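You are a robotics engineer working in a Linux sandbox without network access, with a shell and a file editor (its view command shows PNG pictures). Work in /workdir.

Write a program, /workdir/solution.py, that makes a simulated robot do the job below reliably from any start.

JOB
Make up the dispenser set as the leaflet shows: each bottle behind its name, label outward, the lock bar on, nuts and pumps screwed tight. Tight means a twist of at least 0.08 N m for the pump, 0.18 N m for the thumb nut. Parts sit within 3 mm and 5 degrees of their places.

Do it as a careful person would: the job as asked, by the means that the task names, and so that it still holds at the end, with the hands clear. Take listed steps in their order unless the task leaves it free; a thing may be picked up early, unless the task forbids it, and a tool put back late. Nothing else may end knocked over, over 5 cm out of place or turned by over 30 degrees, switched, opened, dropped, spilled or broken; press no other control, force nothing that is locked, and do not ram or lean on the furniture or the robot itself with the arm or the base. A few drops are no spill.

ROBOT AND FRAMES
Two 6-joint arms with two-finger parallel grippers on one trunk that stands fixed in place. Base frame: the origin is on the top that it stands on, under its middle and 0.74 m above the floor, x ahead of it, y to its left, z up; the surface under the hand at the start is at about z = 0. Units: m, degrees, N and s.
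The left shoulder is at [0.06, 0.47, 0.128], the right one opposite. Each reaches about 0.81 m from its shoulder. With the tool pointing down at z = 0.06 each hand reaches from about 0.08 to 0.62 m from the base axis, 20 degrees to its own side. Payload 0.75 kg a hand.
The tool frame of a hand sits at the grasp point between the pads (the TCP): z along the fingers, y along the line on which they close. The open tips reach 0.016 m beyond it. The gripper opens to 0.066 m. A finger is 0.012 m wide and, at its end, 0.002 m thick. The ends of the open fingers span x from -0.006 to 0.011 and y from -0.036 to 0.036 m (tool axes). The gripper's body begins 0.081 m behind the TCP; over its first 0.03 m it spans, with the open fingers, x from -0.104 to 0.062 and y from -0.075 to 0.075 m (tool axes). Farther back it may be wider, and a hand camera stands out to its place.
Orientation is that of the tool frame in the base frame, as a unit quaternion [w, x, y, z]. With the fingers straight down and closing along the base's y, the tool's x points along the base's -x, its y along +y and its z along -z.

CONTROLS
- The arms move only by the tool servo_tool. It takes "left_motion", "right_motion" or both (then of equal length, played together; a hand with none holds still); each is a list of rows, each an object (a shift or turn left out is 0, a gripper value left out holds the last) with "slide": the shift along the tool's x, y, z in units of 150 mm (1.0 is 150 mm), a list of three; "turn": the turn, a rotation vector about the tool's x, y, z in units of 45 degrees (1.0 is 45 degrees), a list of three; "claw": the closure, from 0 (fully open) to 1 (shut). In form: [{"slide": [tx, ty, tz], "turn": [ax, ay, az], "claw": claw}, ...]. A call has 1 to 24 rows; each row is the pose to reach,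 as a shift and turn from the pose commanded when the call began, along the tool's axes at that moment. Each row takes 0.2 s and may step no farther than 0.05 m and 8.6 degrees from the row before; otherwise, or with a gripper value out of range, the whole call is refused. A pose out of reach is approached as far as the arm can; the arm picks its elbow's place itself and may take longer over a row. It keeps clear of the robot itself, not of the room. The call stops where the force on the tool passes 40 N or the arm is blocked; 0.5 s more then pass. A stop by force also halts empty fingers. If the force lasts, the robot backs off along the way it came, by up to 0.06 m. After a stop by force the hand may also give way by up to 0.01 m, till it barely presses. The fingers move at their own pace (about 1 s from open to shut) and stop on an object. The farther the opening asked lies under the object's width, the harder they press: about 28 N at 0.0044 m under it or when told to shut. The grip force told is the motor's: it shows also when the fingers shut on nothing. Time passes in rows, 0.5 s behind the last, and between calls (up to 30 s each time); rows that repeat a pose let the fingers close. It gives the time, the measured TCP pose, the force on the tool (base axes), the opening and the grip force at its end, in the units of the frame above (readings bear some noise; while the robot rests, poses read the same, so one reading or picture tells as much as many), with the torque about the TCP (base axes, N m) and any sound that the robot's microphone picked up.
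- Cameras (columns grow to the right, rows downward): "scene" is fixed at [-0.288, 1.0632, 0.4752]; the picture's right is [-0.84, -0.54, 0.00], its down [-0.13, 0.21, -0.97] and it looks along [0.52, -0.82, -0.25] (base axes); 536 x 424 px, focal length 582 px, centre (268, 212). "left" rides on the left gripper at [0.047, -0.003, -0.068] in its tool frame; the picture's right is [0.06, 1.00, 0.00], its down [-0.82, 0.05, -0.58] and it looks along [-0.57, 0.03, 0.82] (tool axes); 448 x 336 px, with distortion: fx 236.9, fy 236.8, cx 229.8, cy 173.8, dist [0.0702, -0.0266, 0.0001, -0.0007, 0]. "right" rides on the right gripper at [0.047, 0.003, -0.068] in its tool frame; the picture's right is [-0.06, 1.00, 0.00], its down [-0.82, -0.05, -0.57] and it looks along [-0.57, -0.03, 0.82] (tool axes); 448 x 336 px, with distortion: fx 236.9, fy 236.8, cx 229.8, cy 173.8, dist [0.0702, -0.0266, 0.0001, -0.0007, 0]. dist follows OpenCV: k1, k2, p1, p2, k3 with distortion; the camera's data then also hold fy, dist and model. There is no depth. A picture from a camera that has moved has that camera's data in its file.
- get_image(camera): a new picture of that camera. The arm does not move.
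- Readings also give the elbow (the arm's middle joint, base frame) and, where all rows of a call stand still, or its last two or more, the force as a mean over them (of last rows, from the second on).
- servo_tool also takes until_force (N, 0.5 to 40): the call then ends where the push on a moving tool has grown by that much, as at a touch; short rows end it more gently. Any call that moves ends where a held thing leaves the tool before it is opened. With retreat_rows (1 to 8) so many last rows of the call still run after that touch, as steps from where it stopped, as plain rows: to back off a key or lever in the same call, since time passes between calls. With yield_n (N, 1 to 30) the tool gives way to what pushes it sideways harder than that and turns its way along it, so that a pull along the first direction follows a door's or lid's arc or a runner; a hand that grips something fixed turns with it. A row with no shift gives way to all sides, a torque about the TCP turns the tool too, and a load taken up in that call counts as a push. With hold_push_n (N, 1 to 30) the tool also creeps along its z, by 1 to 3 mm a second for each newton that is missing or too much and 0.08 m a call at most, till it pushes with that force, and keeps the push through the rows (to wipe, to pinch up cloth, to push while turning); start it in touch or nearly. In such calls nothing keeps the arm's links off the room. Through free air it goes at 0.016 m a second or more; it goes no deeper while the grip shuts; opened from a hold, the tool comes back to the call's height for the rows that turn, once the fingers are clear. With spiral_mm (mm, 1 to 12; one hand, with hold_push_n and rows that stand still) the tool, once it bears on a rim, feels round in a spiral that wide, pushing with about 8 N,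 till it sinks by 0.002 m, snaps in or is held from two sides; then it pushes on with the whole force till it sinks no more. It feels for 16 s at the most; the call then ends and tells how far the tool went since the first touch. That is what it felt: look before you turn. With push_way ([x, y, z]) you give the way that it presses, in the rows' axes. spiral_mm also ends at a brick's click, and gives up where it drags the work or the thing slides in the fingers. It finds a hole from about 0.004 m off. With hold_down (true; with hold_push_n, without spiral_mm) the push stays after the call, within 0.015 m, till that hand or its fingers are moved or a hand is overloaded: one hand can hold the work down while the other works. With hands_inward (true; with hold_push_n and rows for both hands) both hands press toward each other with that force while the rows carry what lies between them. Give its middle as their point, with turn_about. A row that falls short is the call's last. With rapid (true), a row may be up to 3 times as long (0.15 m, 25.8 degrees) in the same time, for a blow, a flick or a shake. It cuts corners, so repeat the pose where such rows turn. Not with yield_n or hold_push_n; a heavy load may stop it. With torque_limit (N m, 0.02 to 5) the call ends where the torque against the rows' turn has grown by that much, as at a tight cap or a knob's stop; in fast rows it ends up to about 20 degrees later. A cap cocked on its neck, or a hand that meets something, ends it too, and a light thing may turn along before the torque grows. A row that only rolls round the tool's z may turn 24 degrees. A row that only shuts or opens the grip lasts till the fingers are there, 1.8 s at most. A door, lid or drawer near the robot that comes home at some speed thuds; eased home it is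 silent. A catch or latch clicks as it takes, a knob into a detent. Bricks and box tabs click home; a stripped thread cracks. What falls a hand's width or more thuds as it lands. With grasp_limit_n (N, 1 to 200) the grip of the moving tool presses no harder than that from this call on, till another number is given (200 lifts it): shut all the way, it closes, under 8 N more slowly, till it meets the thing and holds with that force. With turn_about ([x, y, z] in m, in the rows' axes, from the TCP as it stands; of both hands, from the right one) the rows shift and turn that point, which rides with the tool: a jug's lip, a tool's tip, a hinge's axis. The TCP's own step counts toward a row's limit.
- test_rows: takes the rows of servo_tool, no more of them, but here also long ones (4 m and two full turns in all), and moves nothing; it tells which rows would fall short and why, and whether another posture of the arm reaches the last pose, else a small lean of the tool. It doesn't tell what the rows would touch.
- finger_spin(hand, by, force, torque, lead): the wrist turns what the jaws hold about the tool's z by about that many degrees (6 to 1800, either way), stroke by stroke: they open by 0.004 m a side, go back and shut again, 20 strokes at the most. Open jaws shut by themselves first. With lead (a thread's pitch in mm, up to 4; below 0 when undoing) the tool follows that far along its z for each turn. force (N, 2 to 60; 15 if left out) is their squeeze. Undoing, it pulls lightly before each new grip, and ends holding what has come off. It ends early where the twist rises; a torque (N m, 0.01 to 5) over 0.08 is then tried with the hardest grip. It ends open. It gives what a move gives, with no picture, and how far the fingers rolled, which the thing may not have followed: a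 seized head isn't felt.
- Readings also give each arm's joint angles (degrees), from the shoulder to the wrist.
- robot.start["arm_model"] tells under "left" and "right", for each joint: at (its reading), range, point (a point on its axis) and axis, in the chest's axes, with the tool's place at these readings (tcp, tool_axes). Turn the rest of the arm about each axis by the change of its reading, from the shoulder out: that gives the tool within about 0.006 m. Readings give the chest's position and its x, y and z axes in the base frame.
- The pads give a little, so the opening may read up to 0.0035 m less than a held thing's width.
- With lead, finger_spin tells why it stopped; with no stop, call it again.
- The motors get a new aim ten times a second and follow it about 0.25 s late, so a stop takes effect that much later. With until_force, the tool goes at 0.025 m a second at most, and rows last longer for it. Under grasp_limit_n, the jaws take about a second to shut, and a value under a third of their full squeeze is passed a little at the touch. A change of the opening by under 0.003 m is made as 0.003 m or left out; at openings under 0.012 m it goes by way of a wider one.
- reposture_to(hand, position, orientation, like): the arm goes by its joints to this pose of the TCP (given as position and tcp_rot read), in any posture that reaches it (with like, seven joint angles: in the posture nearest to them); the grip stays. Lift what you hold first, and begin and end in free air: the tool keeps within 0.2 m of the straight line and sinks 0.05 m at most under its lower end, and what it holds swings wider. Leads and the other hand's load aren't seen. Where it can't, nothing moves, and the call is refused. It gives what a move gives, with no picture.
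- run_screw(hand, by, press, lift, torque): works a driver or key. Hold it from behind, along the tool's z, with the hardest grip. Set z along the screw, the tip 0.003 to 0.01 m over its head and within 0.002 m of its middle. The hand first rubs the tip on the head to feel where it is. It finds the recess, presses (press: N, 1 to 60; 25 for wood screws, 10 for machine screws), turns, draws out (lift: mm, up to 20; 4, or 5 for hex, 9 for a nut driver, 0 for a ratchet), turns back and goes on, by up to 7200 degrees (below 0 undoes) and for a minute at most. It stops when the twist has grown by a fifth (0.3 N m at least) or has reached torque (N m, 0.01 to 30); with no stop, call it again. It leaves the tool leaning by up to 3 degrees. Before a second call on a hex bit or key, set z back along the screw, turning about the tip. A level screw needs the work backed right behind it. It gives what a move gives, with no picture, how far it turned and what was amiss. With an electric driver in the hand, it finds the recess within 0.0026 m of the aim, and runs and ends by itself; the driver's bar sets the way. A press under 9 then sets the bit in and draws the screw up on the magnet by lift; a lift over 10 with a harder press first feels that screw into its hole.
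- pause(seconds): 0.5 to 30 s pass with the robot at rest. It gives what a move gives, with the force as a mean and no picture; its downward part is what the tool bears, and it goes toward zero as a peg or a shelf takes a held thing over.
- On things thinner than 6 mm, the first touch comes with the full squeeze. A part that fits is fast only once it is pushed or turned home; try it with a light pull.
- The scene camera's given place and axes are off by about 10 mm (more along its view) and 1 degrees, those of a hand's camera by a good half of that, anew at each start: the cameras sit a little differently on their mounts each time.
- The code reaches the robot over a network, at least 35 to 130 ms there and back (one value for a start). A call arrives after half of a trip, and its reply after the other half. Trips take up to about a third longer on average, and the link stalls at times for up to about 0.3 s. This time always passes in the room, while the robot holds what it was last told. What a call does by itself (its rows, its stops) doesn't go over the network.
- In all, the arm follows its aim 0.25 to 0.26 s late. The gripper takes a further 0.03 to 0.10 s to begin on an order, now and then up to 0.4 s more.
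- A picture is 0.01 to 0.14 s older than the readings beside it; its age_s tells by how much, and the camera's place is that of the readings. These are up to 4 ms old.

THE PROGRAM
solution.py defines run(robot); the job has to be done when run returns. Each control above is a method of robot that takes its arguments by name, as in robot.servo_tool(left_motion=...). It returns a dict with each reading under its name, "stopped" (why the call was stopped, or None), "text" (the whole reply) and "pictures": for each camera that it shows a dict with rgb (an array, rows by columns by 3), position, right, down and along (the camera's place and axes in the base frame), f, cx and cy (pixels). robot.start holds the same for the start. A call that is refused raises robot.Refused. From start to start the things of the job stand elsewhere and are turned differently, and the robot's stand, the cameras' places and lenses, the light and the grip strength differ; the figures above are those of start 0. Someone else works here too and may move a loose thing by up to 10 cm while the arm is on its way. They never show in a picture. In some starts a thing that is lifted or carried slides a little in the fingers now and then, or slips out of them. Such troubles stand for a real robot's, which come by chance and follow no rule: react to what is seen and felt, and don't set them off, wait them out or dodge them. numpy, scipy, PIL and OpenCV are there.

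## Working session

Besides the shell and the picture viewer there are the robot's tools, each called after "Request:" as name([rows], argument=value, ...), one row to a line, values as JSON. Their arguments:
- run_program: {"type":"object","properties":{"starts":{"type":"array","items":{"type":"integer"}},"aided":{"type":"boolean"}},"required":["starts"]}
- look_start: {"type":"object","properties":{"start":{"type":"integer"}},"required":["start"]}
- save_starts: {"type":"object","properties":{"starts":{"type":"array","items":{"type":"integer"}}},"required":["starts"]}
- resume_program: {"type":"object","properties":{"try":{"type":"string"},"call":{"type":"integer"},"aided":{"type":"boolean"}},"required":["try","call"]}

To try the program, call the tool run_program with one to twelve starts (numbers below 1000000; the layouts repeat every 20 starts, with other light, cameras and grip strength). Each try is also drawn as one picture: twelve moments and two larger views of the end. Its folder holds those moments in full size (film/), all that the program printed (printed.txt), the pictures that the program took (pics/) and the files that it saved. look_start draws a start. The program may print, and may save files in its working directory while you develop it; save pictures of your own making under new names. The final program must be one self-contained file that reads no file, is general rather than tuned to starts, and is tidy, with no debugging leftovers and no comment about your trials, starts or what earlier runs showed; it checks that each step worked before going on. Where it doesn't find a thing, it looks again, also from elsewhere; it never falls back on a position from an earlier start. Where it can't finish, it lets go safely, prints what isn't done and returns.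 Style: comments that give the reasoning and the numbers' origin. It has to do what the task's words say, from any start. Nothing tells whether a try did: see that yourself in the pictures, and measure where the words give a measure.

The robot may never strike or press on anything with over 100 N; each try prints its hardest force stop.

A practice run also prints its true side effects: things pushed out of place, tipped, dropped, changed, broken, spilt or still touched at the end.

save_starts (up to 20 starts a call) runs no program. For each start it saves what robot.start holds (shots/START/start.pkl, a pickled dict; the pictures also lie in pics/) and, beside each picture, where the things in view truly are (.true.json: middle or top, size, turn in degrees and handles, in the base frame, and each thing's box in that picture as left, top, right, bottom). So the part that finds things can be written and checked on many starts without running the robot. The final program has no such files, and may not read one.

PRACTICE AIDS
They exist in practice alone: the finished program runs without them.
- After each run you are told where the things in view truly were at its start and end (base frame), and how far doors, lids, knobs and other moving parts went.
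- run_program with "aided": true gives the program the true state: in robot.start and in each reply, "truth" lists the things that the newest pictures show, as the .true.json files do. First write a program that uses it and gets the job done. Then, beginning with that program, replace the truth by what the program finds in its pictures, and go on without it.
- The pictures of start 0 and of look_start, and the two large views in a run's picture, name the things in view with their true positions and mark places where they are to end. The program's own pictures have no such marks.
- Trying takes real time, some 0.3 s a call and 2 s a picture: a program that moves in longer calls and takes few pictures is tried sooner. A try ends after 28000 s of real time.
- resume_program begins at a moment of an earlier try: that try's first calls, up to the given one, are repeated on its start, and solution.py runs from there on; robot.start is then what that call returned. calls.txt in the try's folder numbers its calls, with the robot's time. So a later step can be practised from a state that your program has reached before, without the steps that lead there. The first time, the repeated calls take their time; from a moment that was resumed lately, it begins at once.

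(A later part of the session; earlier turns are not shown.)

View /workdir/tmp/a.png

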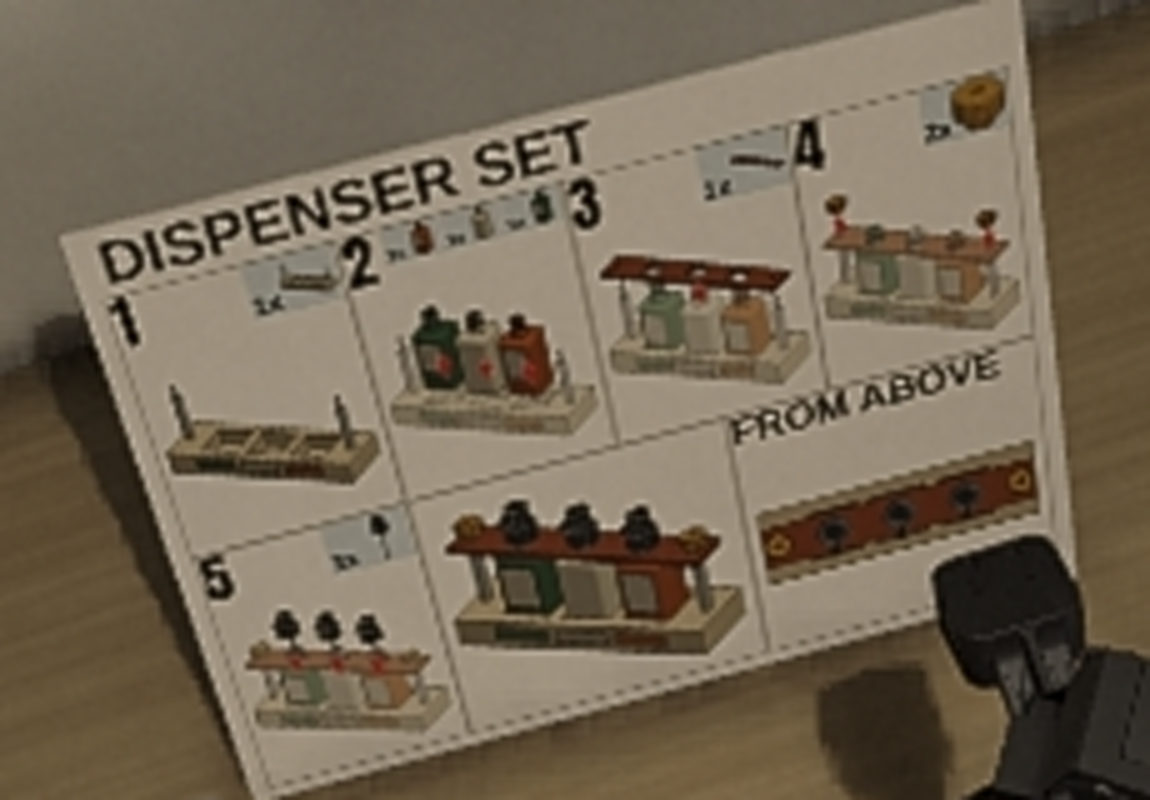

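View /workdir/tmp/c.png

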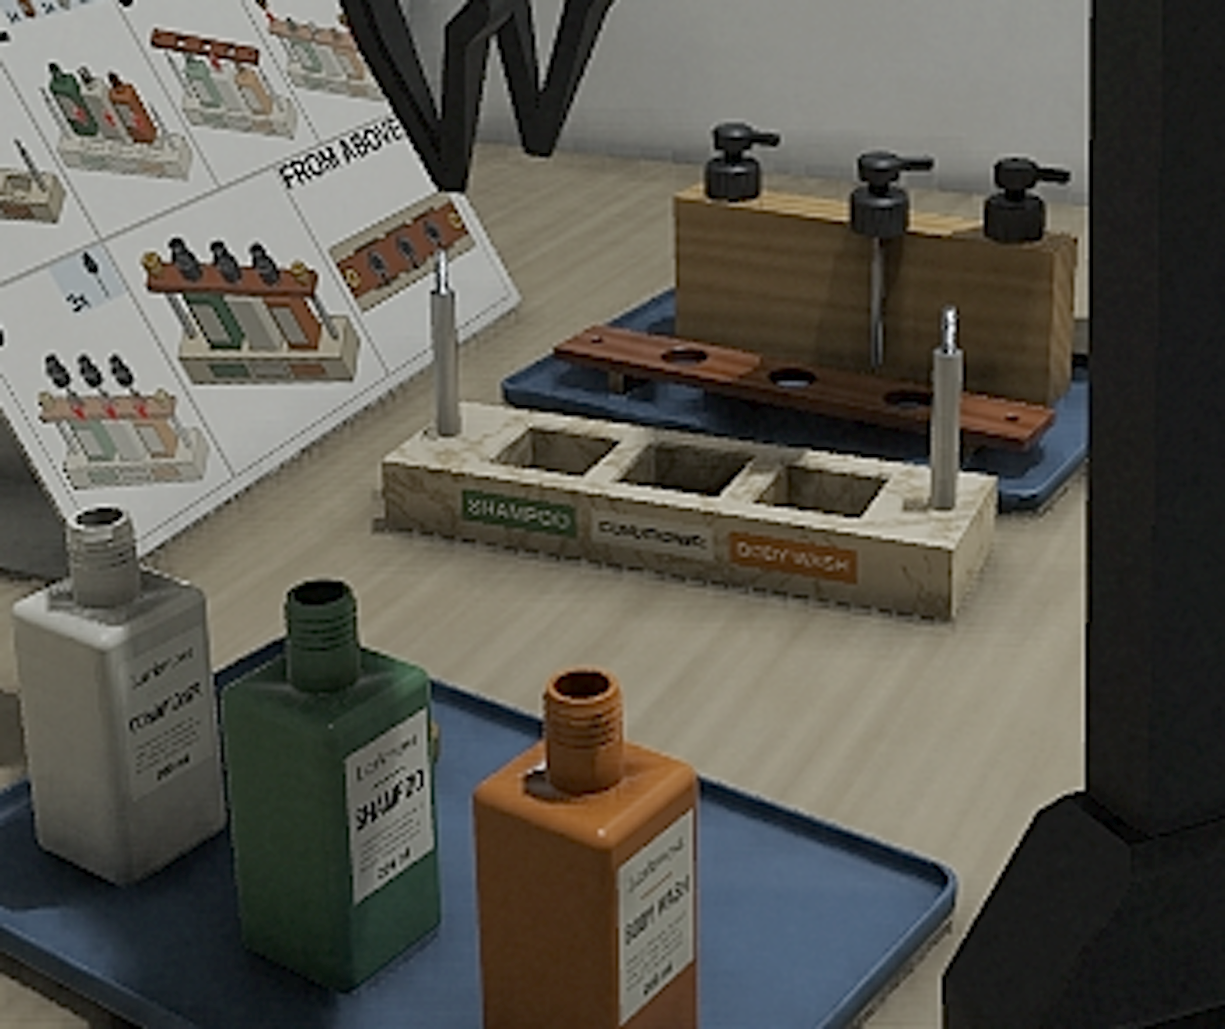

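View /workdir/tmp/sheet_left.png

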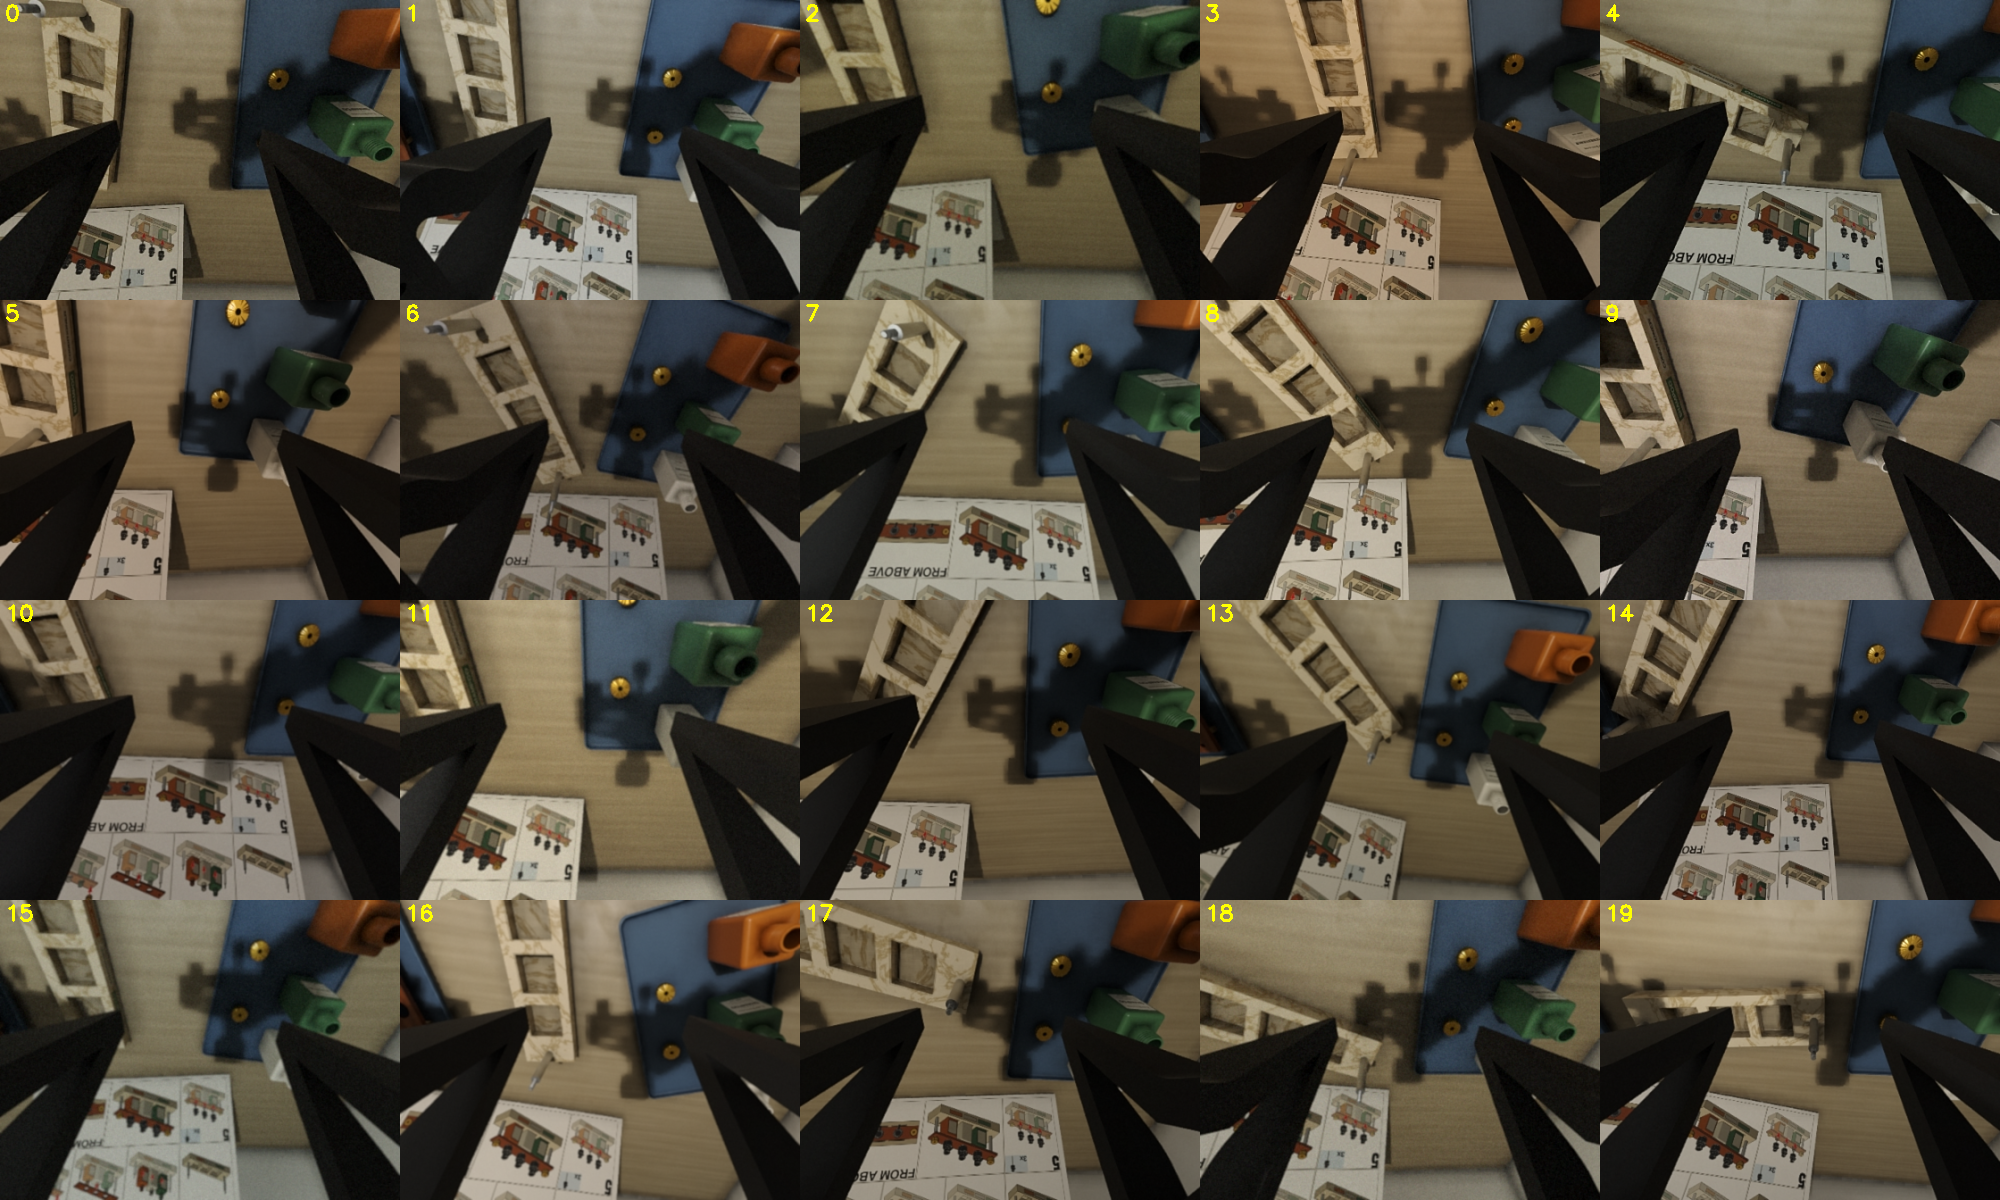

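```bash
cd /workdir; cat > solution.py <<'E'
import numpy as np, time, pickle, sys, os
from scipy.spatial.transform import Rotation as Rot
def qR(q): return Rot.from_quat([q[1],q[2],q[3],q[0]]).as_matrix()
DOWN=np.diag([-1.,1,-1])
def Rz(a): return Rot.from_euler('z',a,degrees=True).as_matrix()
def Ry(a): return Rot.from_euler('y',a,degrees=True).as_matrix()
def run(robot):
    s=robot.start
    print([a for a in dir(robot) if not a.startswith('_')])
    cmd={h:[np.array(s[h+'_position']),qR(s[h+'_tcp_rot'])] for h in('left','right')}
    def go(h,p,R,claw=None,**kw):
        p0,R0=cmd[h]; d=R0.T@(np.array(p)-p0); rv=Rot.from_matrix(R0.T@R).as_rotvec(degrees=True)
        n=int(max(np.linalg.norm(d)/0.03,np.linalg.norm(rv)/8,1))+1
        rows=[dict(slide=list(d*k/n/0.15),turn=list(rv*k/n/45)) for k in range(1,n+1)]
        if claw is not None:
            for r in rows: r['claw']=claw
        t=time.time()
        r=robot.servo_tool(**{h+'_motion':rows},**kw)
        cmd[h]=[np.array(p,float),R]
        print(h,'t',r['time_s'],'real',round(time.time()-t,2),'err',np.round((np.array(r[h+'_position'])-p)*1000,1),np.round(Rot.from_matrix(qR(r[h+'_tcp_rot'])@R.T).as_rotvec(degrees=True),2),r[h+'_wrist_force'],r['stopped'],list(r.get('pictures',{})))
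        return r
    r=go('left',[0.3,0.2,0.27],DOWN)
    print(r['text']); print(list(r.keys()))
    r=robot.get_image(camera='left'); print(r['text']); print(list(r.keys()))
    print(r.get('truth'))
    go('right',[0.25,-0.25,0.25],DOWN); robot.get_image(camera='right')
    go('right',[0.25,-0.33,0.17],DOWN); robot.get_image(camera='right')
    go('right',[0.37,-0.33,0.17],DOWN); robot.get_image(camera='right')
    go('right',[0.37,-0.23,0.17],DOWN); robot.get_image(camera='right')
    go('right',[0.37,-0.23,0.08],DOWN); robot.get_image(camera='right')
    go('right',[0.37,-0.23,0.22],DOWN)
    go('right',[0.37,-0.28,0.25],Rz(-90)@DOWN); robot.get_image(camera='right')
    go('right',[0.37,-0.28,0.25],Rz(90)@DOWN); robot.get_image(camera='right')
    go('left',[0.37,0.04,0.27],DOWN); robot.get_image(camera='left')
    go('left',[0.37,0.04,0.27],Ry(30)@DOWN); robot.get_image(camera='left')
    go('left',[0.37,0.04,0.18],DOWN); robot.get_image(camera='left')
    go('left',[0.37,0.04,0.18],Rz(-90)@DOWN); robot.get_image(camera='left')
    go('left',[0.37,0.3,0.25],DOWN); robot.get_image(camera='left')
    go('left',[0.365,0.382,0.17],DOWN); robot.get_image(camera='left')
    go('left',[0.318,0.28,0.17],DOWN); robot.get_image(camera='left')
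    r=robot.get_image(camera='scene')
    print(robot.pause(seconds=0.5)['text'])
    print(robot.test_rows(left_motion=[dict(slide=[-3,0,0])])['text'])
E
```

```text
(no output)
```

Request:
run_program(starts=[9], aided=true)

```text
start 9: the program ran to its end; ended at 34 s after 34 calls; force stops 1, the hardest at 47 N; side effects: none; picture: runs/002_start9/film.png
truly, at the start (base frame, m): dispenser stand middle [0.37, 0.033, 0.064], turned -177.0 degrees; shampoo bottle middle [0.343, 0.361, 0.068], turned -100.0 degrees; conditioner bottle middle [0.441, 0.343, 0.068], turned -100.0 degrees; body wash bottle middle [0.244, 0.379, 0.068], turned -100.0 degrees; lock bar middle [0.375, -0.118, 0.024], turned -6.0 degrees; pump middle [0.275, -0.198, 0.074], turned -96.0 degrees; pump middle [0.347, -0.188, 0.074], turned -63.0 degrees; pump middle [0.444, -0.215, 0.074], turned -96.0 degrees; thumb nut middle [0.377, 0.268, 0.016], turned -10.0 degrees; blue bottle tray middle [0.337, 0.326, 0.007], turned -100.0 degrees; blue pump tray middle [0.371, -0.162, 0.047], turned -96.0 degrees; dispenser leaflet middle [0.689, -0.02, 0.133], turned -88.0 degrees
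truly, at the end (base frame, m): dispenser stand middle [0.37, 0.033, 0.064], turned -177.0 degrees; shampoo bottle middle [0.343, 0.361, 0.068], turned -100.0 degrees; conditioner bottle middle [0.441, 0.343, 0.068], turned -100.0 degrees; body wash bottle middle [0.244, 0.379, 0.068], turned -100.0 degrees; lock bar middle [0.375, -0.118, 0.024], turned -6.0 degrees; pump middle [0.275, -0.198, 0.074], turned -96.0 degrees; pump middle [0.269, -0.021, 0.014], turned 76.0 degrees; pump middle [0.444, -0.215, 0.074], turned -96.0 degrees; thumb nut middle [0.279, 0.286, 0.016], turned -10.0 degrees; thumb nut middle [0.377, 0.268, 0.016], turned -10.0 degrees; blue bottle tray middle [0.337, 0.326, 0.007], turned -100.0 degrees; blue pump tray middle [0.371, -0.162, 0.047], turned -96.0 degrees; spindle holder middle [0.295, 0.715, 0.011], turned -90.0 degrees
 0.265]}]
right t 3.2 real 0.53 err [ 0.2 -0.3  0.5] [0.46 0.11 0.11] [2.4, 3.4, 2.5] None []
right t 4.7 real 0.44 err [2.4 2.4 0.8] [0.57 0.11 0.11] [2.6, 3.4, 1.1] None []
right t 6.4 real 0.44 err [-6.6  0.2 -3.1] [0.69 0.46 0.11] [-4.8, -1.1, -1.2] None []
right t 7.8 real 0.43 err [-2.8 -2.4 -0.9] [0.57 0.46 0.11] [-4.4, -3.4, -1.6] None []
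right t 9.6 real 0.97 err [ 0.9  1.4 31.6] [ 1.83 -1.37  0.34] [-2.1, -2.6, -1.1] stopped in row 4 (right hand): the force on the tool passed its limit at 47 N (the readings are from after the stop); the commanded pose is now the measured one []
right t 11.3 real 0.59 err [-2.3 -0.1 23. ] [ 1.26 -0.34  0.46] [0.2, -1.0, -1.8] None []
right t 14.3 real 0.83 err [-1.7 -0.3 25.2] [ 1.78 -0.81  1.13] [3.9, 3.1, 1.3] None []
right t 19.5 real 1.34 err [-2.8 -3.2 26.5] [ 1.86 -0.89  0.16] [-2.0, -0.1, -2.2] None []
left t 21.5 real 0.55 err [-9.5 31.5 -4.3] [ 1.03  0.34 -0.11] [-1.7, 3.4, -0.5] None []
left t 22.4 real 0.24 err [-10.   31.2  -4.8] [  0.95 -29.54  -0.49] [-0.7, 0.8, -0.4] None []
left t 23.9 real 0.43 err [31.  32.3 -3.5] [  1.74 -28.01  -0.46] [3.8, -7.5, 0.1] None []
left t 26.9 real 0.79 err [33.6 31.7 -1.2] [  1.15 -28.82   0.33] [3.0, -4.6, 0.7] None []
left t 30.0 real 0.78 err [-1.7 29.5 -0.3] [  0.58 -28.96  -0.93] [3.6, -1.6, 2.1] None []
left t 31.5 real 0.37 err [34.4 30.9 10.9] [  0.12 -29.43  -0.12] [-0.4, -0.5, 1.6] None []
left t 32.9 real 0.42 err [ 40.6  30.1 -14.2] [  0.23 -29.18  -0.23] [-2.5, 2.1, 0.1] None []
time_s: 34.2
left_position: [0.3588, 0.3104, 0.1557]
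left_tcp_rot: [0.252, 0.002, 0.968, 0.003]
left_wrist_force: [-1.2, 1.9, 0.1]
left_mean force: [-0.7, 1.9, 0.49]
left_wrist_torque: [-0.08, -0.02, -0.09]
left_opening: 0.066
left_finger_force: 0.1
left_joint angles: [38.6, -15.8, 0.0, 125.8, -24.0, 49.1, 50.8]
left_elbow: [0.0409, 0.4849, 0.4329]
right_position: [0.3676, -0.2833, 0.2775]
right_tcp_rot: [-0.018, 0.709, -0.705, -0.006]
right_wrist_force: [-1.1, 0.6, -0.7]
right_mean force: [-1.08, -0.02, -0.8]
right_wrist_torque: [0.0, -0.04, -0.05]
right_opening: 0.066
right_finger_force: 0.0
right_joint angles: [30.6, -0.4, 0.0, 81.1, 1.2, 97.5, -59.7]
right_elbow: [0.1092, -0.4409, 0.428]
chest position: [-0.0001, -0.0001, 0.1282]
chest axes: [[1.0, 0.0, 0.0], [0.0, 1.0, 0.0], [0.0, 0.0, 1.0]]
stops so far: 1, the hardest at 47 N
left hand would fall short: row 1 (row 1: the arm is stretched; short by 0.146 m and 0.0 degrees; no clear posture reaches the last pose from here)
```

```bash
cd /workdir; ls runs runs/002_start9 runs/002_start9/*/; head -c 3500 runs/002_start9/printed.txt; echo; head -20 runs/002_start9/calls.txt | cut -c1-200
```

```text
runs:
002_start9

runs/002_start9:
calls.txt
film
film.png
pics
printed.txt
solution.py

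runs/002_start9/film/:
00_0s.png
01_6s.png
02_6s.png
03_14s.png
04_20s.png
05_20s.png
06_27s.png
07_27s.png
08_33s.png
09_33s.png
10_33s.png
11_34s.png

runs/002_start9/pics/:
000_left.json
000_left.png
000_right.json
000_right.png
000_scene.json
000_scene.png
002_left.json
002_left.png
004_right.json
004_right.png
006_right.json
006_right.png
009_right.json
009_right.png
011_right.json
011_right.png
013_right.json
013_right.png
017_right.json
017_right.png
020_right.json
020_right.png
022_left.json
022_left.png
024_left.json
024_left.png
026_left.json
026_left.png
029_left.json
029_left.png
031_left.json
031_left.png
033_left.json
033_left.png
036_left.json
036_left.png
037_scene.json
037_scene.png
['Refused', 'start']
left t 1.2 real 0.38 err [-0.4  1.3 -7.7] [ 1.03  0.57 -0.11] [0.5, -0.7, -2.3] None []
time_s: 1.2
left_position: [0.2996, 0.2013, 0.2623]
left_tcp_rot: [-0.005, 0.001, 1.0, 0.009]
left_wrist_force: [0.5, -0.7, -2.3]
left_wrist_torque: [-0.11, 0.01, -0.08]
left_opening: 0.066
left_finger_force: 0.0
left_joint angles: [48.4, 1.3, 0.0, 82.0, -0.2, 97.9, 48.3]
left_elbow: [0.1039, 0.4199, 0.4271]
right_position: [0.2825, -0.0522, 0.2862]
right_tcp_rot: [-0.007, -0.005, 1.0, -0.009]
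right_wrist_force: [3.2, 4.1, 3.3]
right_wrist_torque: [-0.11, -0.01, 0.02]
right_opening: 0.066
right_finger_force: 0.1
right_joint angles: [61.9, 32.2, 0.0, 30.8, 0.2, 118.2, 61.4]
right_elbow: [0.159, -0.284, 0.3498]
left joints allow a turn about the tool's z of: [220.0, -120.0]
chest position: [-0.0001, -0.0001, 0.1282]
chest axes: [[1.0, 0.0, 0.0], [0.0, 1.0, 0.0], [0.0, 0.0, 1.0]]
['stopped', 'text', 'time_s', 'left_position', 'left_tcp_rot', 'left_wrist_force', 'left_wrist_torque', 'left_opening', 'left_finger_force', 'left_joint angles', 'left_elbow', 'right_position', 'right_tcp_rot', 'right_wrist_force', 'right_wrist_torque', 'right_opening', 'right_finger_force', 'right_joint angles', 'right_elbow', "left joints allow a turn about the tool's z of", 'chest position', 'chest axes', 'truth', 'pictures']
taken
['stopped', 'text', 'taken', 'truth', 'pictures']
[{'name': 'dispenser stand', 'centre': [0.37, 0.033, 0.064], 'size': [0.274, 0.08, 0.128], 'yaw': -177.0, 'tilt': 0, 'foot_top_z': [0.0, 0.128]}, {'name': 'shampoo bottle', 'centre': [0.343, 0.361, 0.068], 'size': [0.048, 0.048, 0.123], 'yaw': -100.0, 'tilt': 0, 'foot_top_z': [0.006, 0.129]}, {'name': 'conditioner bottle', 'centre': [0.441, 0.343, 0.068], 'size': [0.048, 0.048, 0.123], 'yaw': -100.0, 'tilt': 0, 'foot_top_z': [0.006, 0.129]}, {'name': 'body wash bottle', 'centre': [0.244, 0.379, 0.068], 'size': [0.048, 0.048, 0.123], 'yaw': -100.0, 'tilt': 0, 'foot_top_z': [0.006, 0.129]}, {'name': 'lock bar', 'centre': [0.375, -0.118, 0.024], 'size': [0.274, 0.044, 0.008], 'yaw': -6.0, 'tilt': 0, 'foot_top_z': [0.02, 0.028]}, {'name': 'pump', 'centre': [0.275, -0.198, 0.074], 'size': [0.032, 0.045, 0.12], 'yaw': -96.0, 'tilt': 0, 'foot_top_z': [0.014, 0.134]}, {'name': 'pump', 'centre': [0.347, -0.188, 0.074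], 'size': [0.032, 0.045, 0.12], 'yaw': -63.0, 'tilt': 1, 'foot_top_z': [0.013, 0.135]}, {'name': 'pump', 'centre': [0.444, -0.215, 0.074], 'size': [0.032, 0.045, 0.12], 'yaw': -96.0, 'tilt': 0, 'foot_top_z': [0.014, 0.134]}, {'name': 'thumb nut', 'centre': [0.279, 0.286, 0.016], 'size': [0.026, 0.026, 0.019], 'yaw': -10.0, 'tilt': 0, 'foot_top_z': [0.006, 0.025]}, {'name': 'thumb nut', 'centre': [0.377, 0.268, 0.016], 'size': [0.026, 0.026, 0.019], 'yaw': -10.0, 'tilt': 0, 'foot_top_z': [0.006, 0.025]}, {'name': 'blue bottle tray', 'centre': [0.337, 0.326, 0.007], 'size': [0.2, 0.31, 0.014], 'yaw': -100.0, 'tilt': 0, 'foot_top_z': [0.0, 0.014]}, {'name': 'blue pump tray', 'centre': [0.371, -0.162, 0.047], 'size': [0.2, 0.31, 0.094], 'yaw': -96.0, 'tilt': 0, 'foot_top_z': [0.0, 0.094]}, {'name': 'dispenser leaflet', 'centre': [0.689, -0.02, 0.133], 'size': [0.42, 0.193, 0.265], 'yaw': -88.0, 'tilt': 0, 'foot_top_z': [0.0, 0.265]}]
right t 3.2 real 0.53 err [ 0.2 -0.3  0.5] [0.46 0.11 0.11] [2.4, 3.4, 2.5] None []
right t 4.7 real 0.44 err [2.4 2.4 0.8] [0.57 0.11 0.11] [2.6, 3.4, 1.1] None []
right t 6.4 real 0.44 err [-6.6  0.2 -3.1] [0.69 0.46 0.11] [-4.8, -1.1, -1.2] None
1 1.2 s servo_tool
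2 1.2 s get_image
3 3.2 s servo_tool
4 3.3 s get_image
5 4.7 s servo_tool
6 4.8 s get_image
7 6.4 s servo_tool
8 6.4 s get_image
9 7.8 s servo_tool
10 7.9 s get_image
11 9.6 s servo_tool
12 9.7 s get_image
13 11.3 s servo_tool
14 14.3 s servo_tool
15 14.3 s get_image
16 19.5 s servo_tool
17 19.6 s get_image
18 21.5 s servo_tool
19 21.6 s get_image
20 22.4 s servo_tool
```

View /workdir/runs/002_start9/film.png

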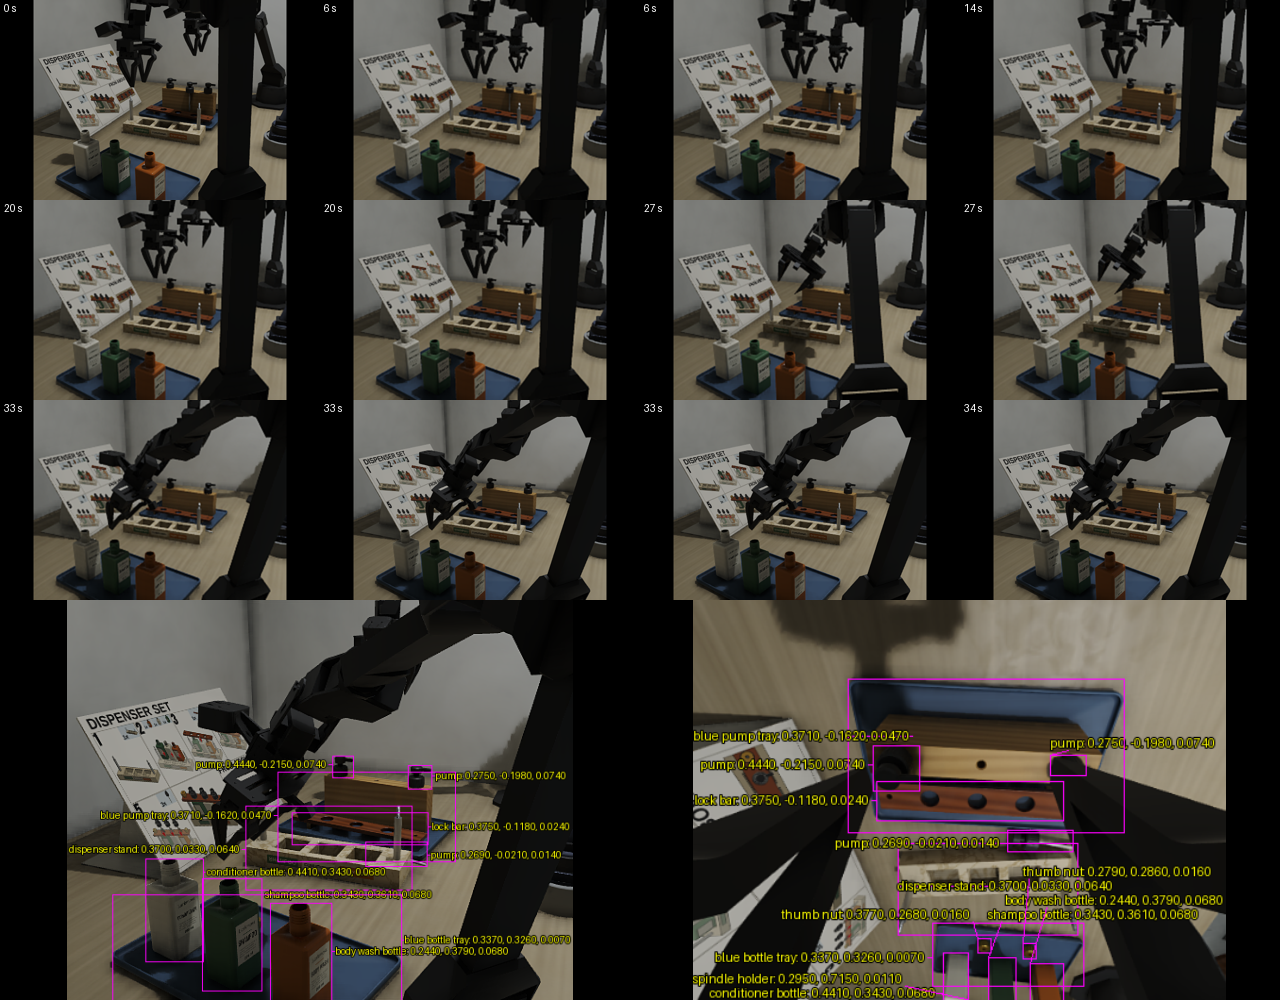

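```bash
cd /workdir; cat > tmp/mont.py <<'E'
import sys,cv2,numpy as np,os
def mont(files,out,cols=4,scale=1.0,gamma=0.7):
    ims=[]
    for f in files:
        im=cv2.imread(f) if isinstance(f,str) else f
        im=cv2.resize(im,(int(448*scale),int(336*scale)),interpolation=cv2.INTER_CUBIC if scale>1 else cv2.INTER_AREA)
        im=((im/255.)**gamma*255).astype(np.uint8)
        if isinstance(f,str): cv2.putText(im,os.path.basename(f)[:-4],(4,14),0,0.45,(0,255,255),1)
        ims.append(im)
    while len(ims)%cols: ims.append(ims[0]*0)
    cv2.imwrite(out,np.vstack([np.hstack(ims[i:i+cols]) for i in range(0,len(ims),cols)]))
if __name__=='__main__':
    mont(sys.argv[3:],'/workdir/tmp/m.png',int(sys.argv[1]),float(sys.argv[2]))
E
python3 tmp/mont.py 4 1 $(ls runs/002_start9/pics/0*[tf]t.png | grep -v 000_)
```

```text
(no output)
```

View /workdir/tmp/m.png

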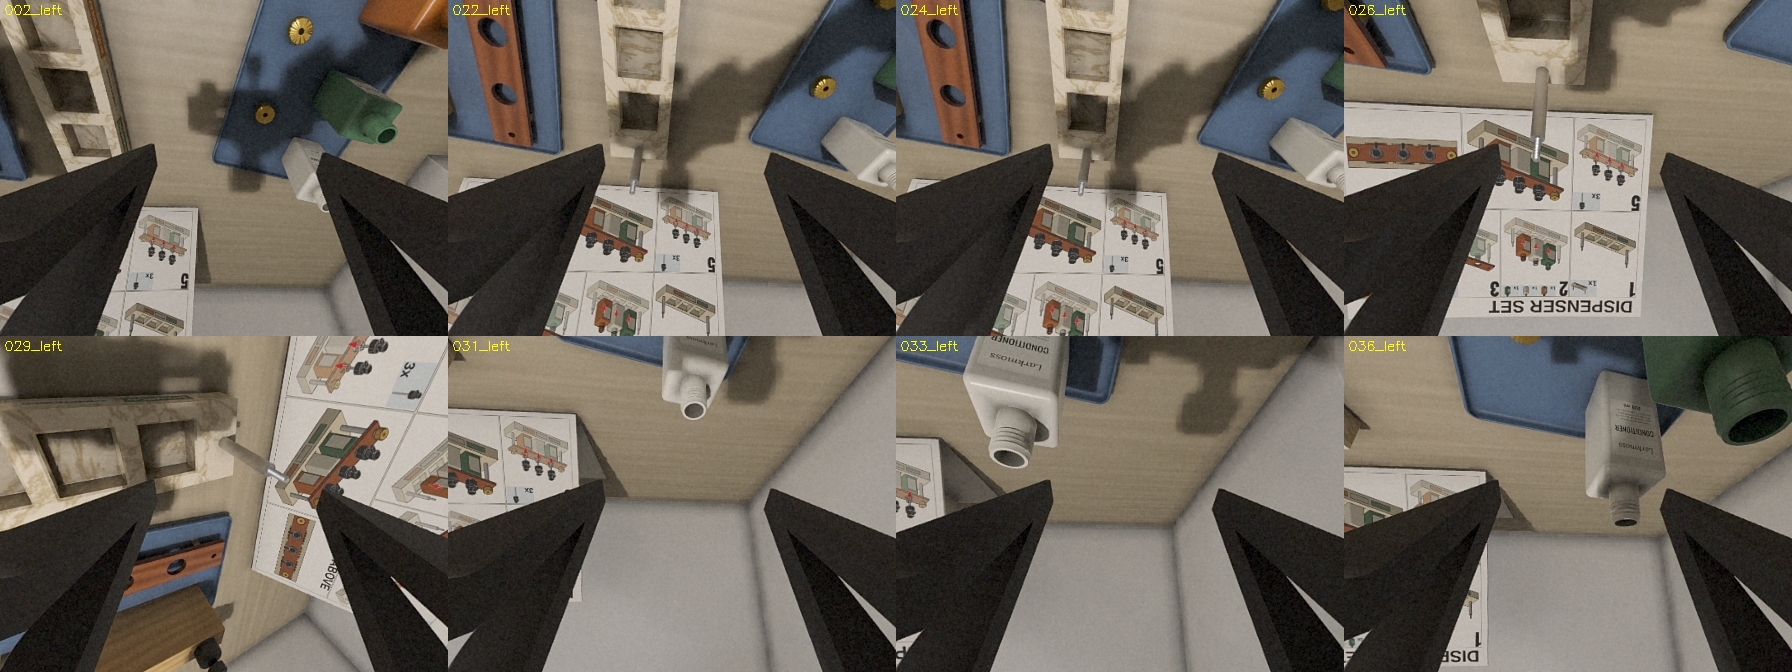

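```bash
cd /workdir; cat > solution.py <<'E'
import time
def run(robot):
    for k in range(2):
        r=robot.pause(seconds=2.5)
        print([l for l in r['text'].split('\n') if 'sound' in l or 'hear' in l])
    t=time.time()
    r=robot.get_image(camera='scene'); r2=robot.get_image(camera='right')
    print('pic',time.time()-t)
E
```

```text
(no output)
```

Request:
run_program(starts=[3,8,10,14,29,28])

```text
start 3: the program ran to its end; ended at 6 s after 4 calls; force stops 0; side effects: none; picture: runs/003_start3/film.png
truly, at the start (base frame, m): dispenser stand middle [0.352, 0.051, 0.064], turned -176.0 degrees; shampoo bottle middle [0.349, 0.391, 0.068], turned -72.0 degrees; conditioner bottle middle [0.444, 0.422, 0.068], turned -72.0 degrees; body wash bottle middle [0.254, 0.36, 0.068], turned -72.0 degrees; lock bar middle [0.386, -0.247, 0.024], turned -1.0 degrees; pump middle [0.292, -0.335, 0.074], turned -91.0 degrees; pump middle [0.377, -0.337, 0.074], turned -91.0 degrees; pump middle [0.454, -0.315, 0.074], turned -114.0 degrees; thumb nut middle [0.328, 0.295, 0.016], turned 18.0 degrees; thumb nut middle [0.423, 0.326, 0.016], turned 18.0 degrees; blue pump tray middle [0.385, -0.292, 0.047], turned -91.0 degrees; blue bottle tray middle [0.36, 0.358, 0.007], turned -72.0 degrees; dispenser leaflet middle [0.685, 0.013, 0.133], turned -99.0 degrees
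truly, at the end (base frame, m): dispenser stand middle [0.352, 0.051, 0.064], turned -176.0 degrees; shampoo bottle middle [0.349, 0.391, 0.068], turned -72.0 degrees; conditioner bottle middle [0.444, 0.422, 0.068], turned -72.0 degrees; body wash bottle middle [0.254, 0.36, 0.068], turned -72.0 degrees; lock bar middle [0.386, -0.247, 0.024], turned -1.0 degrees; pump middle [0.292, -0.335, 0.074], turned -91.0 degrees; pump middle [0.377, -0.337, 0.074], turned -91.0 degrees; pump middle [0.454, -0.315, 0.074], turned -114.0 degrees; thumb nut middle [0.328, 0.295, 0.016], turned 18.0 degrees; thumb nut middle [0.423, 0.326, 0.016], turned 18.0 degrees; blue pump tray middle [0.385, -0.292, 0.047], turned -91.0 degrees; blue bottle tray middle [0.36, 0.358, 0.007], turned -72.0 degrees; dispenser leaflet middle [0.685, 0.013, 0.133], turned -99.0 degrees
[]
[]
pic 0.8550033569335938

start 8: the program ran to its end; ended at 6 s after 4 calls; force stops 0; side effects: none; picture: runs/003_start8/film.png
truly, at the start (base frame, m): dispenser stand middle [0.373, 0.028, 0.064], turned -148.0 degrees; shampoo bottle middle [0.364, 0.379, 0.068], turned -99.0 degrees; conditioner bottle middle [0.463, 0.364, 0.068], turned -99.0 degrees; body wash bottle middle [0.265, 0.394, 0.068], turned -99.0 degrees; lock bar middle [0.338, -0.231, 0.024], turned 18.0 degrees; pump middle [0.277, -0.344, 0.074], turned -72.0 degrees; pump middle [0.354, -0.336, 0.074], turned 162.0 degrees; pump middle [0.44, -0.293, 0.074], turned -72.0 degrees; thumb nut middle [0.302, 0.303, 0.016], turned -9.0 degrees; thumb nut middle [0.401, 0.288, 0.016], turned -9.0 degrees; blue pump tray middle [0.351, -0.274, 0.047], turned -72.0 degrees; blue bottle tray middle [0.359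, 0.345, 0.007], turned -99.0 degrees; dispenser leaflet middle [0.651, -0.053, 0.133], turned -91.0 degrees
truly, at the end (base frame, m): dispenser stand middle [0.373, 0.028, 0.064], turned -148.0 degrees; shampoo bottle middle [0.364, 0.379, 0.068], turned -99.0 degrees; conditioner bottle middle [0.463, 0.364, 0.068], turned -99.0 degrees; body wash bottle middle [0.265, 0.394, 0.068], turned -99.0 degrees; lock bar middle [0.338, -0.231, 0.024], turned 18.0 degrees; pump middle [0.277, -0.344, 0.074], turned -72.0 degrees; pump middle [0.354, -0.336, 0.074], turned 162.0 degrees; pump middle [0.44, -0.293, 0.074], turned -72.0 degrees; thumb nut middle [0.302, 0.303, 0.016], turned -9.0 degrees; thumb nut middle [0.401, 0.288, 0.016], turned -9.0 degrees; blue pump tray middle [0.351, -0.274, 0.047], turned -72.0 degrees; blue bottle tray middle [0.359, 0.345, 0.007], turned -99.0 degrees; dispenser leaflet middle [0.651, -0.053, 0.133], turned -91.0 degrees
[]
[]
pic 1.1121511459350586

start 10: the program ran to its end; ended at 6 s after 4 calls; force stops 0; side effects: none; picture: runs/003_start10/film.png
truly, at the start (base frame, m): dispenser stand middle [0.338, -0.039, 0.064], turned -170.0 degrees; shampoo bottle middle [0.362, 0.378, 0.068], turned -90.0 degrees; conditioner bottle middle [0.462, 0.378, 0.068], turned -90.0 degrees; body wash bottle middle [0.262, 0.377, 0.068], turned -90.0 degrees; lock bar middle [0.358, -0.202, 0.024], turned 3.0 degrees; pump middle [0.271, -0.296, 0.074], turned -87.0 degrees; pump middle [0.356, -0.292, 0.074], turned -87.0 degrees; pump middle [0.44, -0.273, 0.074], turned -15.0 degrees; thumb nut middle [0.312, 0.292, 0.016], turned 0.0 degrees; thumb nut middle [0.412, 0.293, 0.016], turned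 0.0 degrees; blue pump tray middle [0.36, -0.247, 0.047], turned -87.0 degrees; blue bottle tray middle [0.362, 0.343, 0.007], turned -90.0 degrees; dispenser leaflet middle [0.632, 0.118, 0.133], turned -90.0 degrees
truly, at the end (base frame, m): dispenser stand middle [0.338, -0.039, 0.064], turned -170.0 degrees; shampoo bottle middle [0.362, 0.378, 0.068], turned -90.0 degrees; conditioner bottle middle [0.462, 0.378, 0.068], turned -90.0 degrees; body wash bottle middle [0.262, 0.377, 0.068], turned -90.0 degrees; lock bar middle [0.358, -0.202, 0.024], turned 3.0 degrees; pump middle [0.271, -0.296, 0.074], turned -87.0 degrees; pump middle [0.356, -0.292, 0.074], turned -87.0 degrees; pump middle [0.44, -0.273, 0.074], turned -15.0 degrees; thumb nut middle [0.312, 0.292, 0.016], turned 0.0 degrees; thumb nut middle [0.412, 0.293, 0.016], turned 0.0 degrees; blue pump tray middle [0.36, -0.247, 0.047], turned -87.0 degrees; blue bottle tray middle [0.362, 0.343, 0.007], turned -90.0 degrees; dispenser leaflet middle [0.632, 0.118, 0.133], turned -90.0 degrees
[]
[]
pic 0.8914570808410645

start 14: the program ran to its end; ended at 6 s after 4 calls; force stops 0; side effects: none; picture: runs/003_start14/film.png
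truly, at the start (base frame, m): dispenser stand middle [0.323, -0.001, 0.064], turned -33.0 degrees; shampoo bottle middle [0.341, 0.388, 0.068], turned -89.0 degrees; conditioner bottle middle [0.441, 0.39, 0.068], turned -89.0 degrees; body wash bottle middle [0.241, 0.387, 0.068], turned -89.0 degrees; lock bar middle [0.372, -0.184, 0.024], turned 0.0 degrees; pump middle [0.28, -0.274, 0.074], turned -90.0 degrees; pump middle [0.365, -0.274, 0.074], turned -90.0 degrees; thumb nut middle [0.292, 0.303, 0.016], turned 1.0 degrees; thumb nut middle [0.392, 0.304, 0.016], turned 1.0 degrees; blue pump tray middle [0.372, -0.229, 0.047], turned -90.0 degrees; blue bottle tray middle [0.341, 0.354, 0.007], turned -89.0 degrees; dispenser leaflet middle [0.69, 0.081, 0.133], turned -83.0 degrees
truly, at the end (base frame, m): dispenser stand middle [0.323, -0.001, 0.064], turned -33.0 degrees; shampoo bottle middle [0.341, 0.388, 0.068], turned -89.0 degrees; conditioner bottle middle [0.441, 0.39, 0.068], turned -89.0 degrees; body wash bottle middle [0.241, 0.387, 0.068], turned -89.0 degrees; lock bar middle [0.372, -0.184, 0.024], turned 0.0 degrees; pump middle [0.28, -0.274, 0.074], turned -90.0 degrees; pump middle [0.365, -0.274, 0.074], turned -90.0 degrees; thumb nut middle [0.292, 0.303, 0.016], turned 1.0 degrees; thumb nut middle [0.392, 0.304, 0.016], turned 1.0 degrees; blue pump tray middle [0.372, -0.229, 0.047], turned -90.0 degrees; blue bottle tray middle [0.341, 0.354, 0.007], turned -89.0 degrees; dispenser leaflet middle [0.69, 0.081, 0.133], turned -83.0 degrees
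[]
[]
pic 0.69783616065979

start 29: the program ran to its end; ended at 7 s after 4 calls; force stops 0; side effects: none; picture: runs/003_start29/film.png
truly, at the start (base frame, m): dispenser stand middle [0.37, 0.033, 0.064], turned -177.0 degrees; shampoo bottle middle [0.343, 0.361, 0.068], turned -100.0 degrees; conditioner bottle middle [0.441, 0.343, 0.068], turned -100.0 degrees; body wash bottle middle [0.244, 0.379, 0.068], turned -100.0 degrees; lock bar middle [0.375, -0.118, 0.024], turned -6.0 degrees; pump middle [0.275, -0.198, 0.074], turned -96.0 degrees; pump middle [0.347, -0.188, 0.074], turned -63.0 degrees; thumb nut middle [0.279, 0.286, 0.016], turned -10.0 degrees; thumb nut middle [0.377, 0.268, 0.016], turned -10.0 degrees; blue pump tray middle [0.371, -0.162, 0.047], turned -96.0 degrees; blue bottle tray middle [0.337, 0.326, 0.007], turned -100.0 degrees; dispenser leaflet middle [0.689, -0.02, 0.133], turned -88.0 degrees
truly, at the end (base frame, m): dispenser stand middle [0.37, 0.033, 0.064], turned -177.0 degrees; shampoo bottle middle [0.343, 0.361, 0.068], turned -100.0 degrees; conditioner bottle middle [0.441, 0.343, 0.068], turned -100.0 degrees; body wash bottle middle [0.244, 0.379, 0.068], turned -100.0 degrees; lock bar middle [0.375, -0.118, 0.024], turned -6.0 degrees; pump middle [0.275, -0.198, 0.074], turned -96.0 degrees; pump middle [0.347, -0.188, 0.074], turned -63.0 degrees; thumb nut middle [0.279, 0.286, 0.016], turned -10.0 degrees; thumb nut middle [0.377, 0.268, 0.016], turned -10.0 degrees; blue pump tray middle [0.371, -0.162, 0.047], turned -96.0 degrees; blue bottle tray middle [0.337, 0.326, 0.007], turned -100.0 degrees; dispenser leaflet middle [0.689, -0.02, 0.133], turned -88.0 degrees
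[]
[]
pic 1.0781428813934326

start 28: the program ran to its end; ended at 6 s after 4 calls; force stops 0; side effects: none; picture: runs/003_start28/film.png
truly, at the start (base frame, m): dispenser stand middle [0.373, 0.028, 0.064], turned -148.0 degrees; shampoo bottle middle [0.364, 0.379, 0.068], turned -99.0 degrees; conditioner bottle middle [0.463, 0.364, 0.068], turned -99.0 degrees; body wash bottle middle [0.265, 0.394, 0.068], turned -99.0 degrees; lock bar middle [0.338, -0.231, 0.024], turned 18.0 degrees; pump middle [0.277, -0.344, 0.074], turned -72.0 degrees; pump middle [0.354, -0.336, 0.074], turned 162.0 degrees; thumb nut middle [0.302, 0.303, 0.016], turned -9.0 degrees; thumb nut middle [0.401, 0.288, 0.016], turned -9.0 degrees; blue pump tray middle [0.351, -0.274, 0.047], turned -72.0 degrees; blue bottle tray middle [0.359, 0.345, 0.007], turned -99.0 degrees; dispenser leaflet middle [0.651, -0.053, 0.133], turned -91.0 degrees
truly, at the end (base frame, m): dispenser stand middle [0.373, 0.028, 0.064], turned -148.0 degrees; shampoo bottle middle [0.364, 0.379, 0.068], turned -99.0 degrees; conditioner bottle middle [0.463, 0.364, 0.068], turned -99.0 degrees; body wash bottle middle [0.265, 0.394, 0.068], turned -99.0 degrees; lock bar middle [0.338, -0.231, 0.024], turned 18.0 degrees; pump middle [0.277, -0.344, 0.074], turned -72.0 degrees; pump middle [0.354, -0.336, 0.074], turned 162.0 degrees; thumb nut middle [0.302, 0.303, 0.016], turned -9.0 degrees; thumb nut middle [0.401, 0.288, 0.016], turned -9.0 degrees; blue pump tray middle [0.351, -0.274, 0.047], turned -72.0 degrees; blue bottle tray middle [0.359, 0.345, 0.007], turned -99.0 degrees; dispenser leaflet middle [0.651, -0.053, 0.133], turned -91.0 degrees
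[]
[]
pic 1.1836583614349365
```

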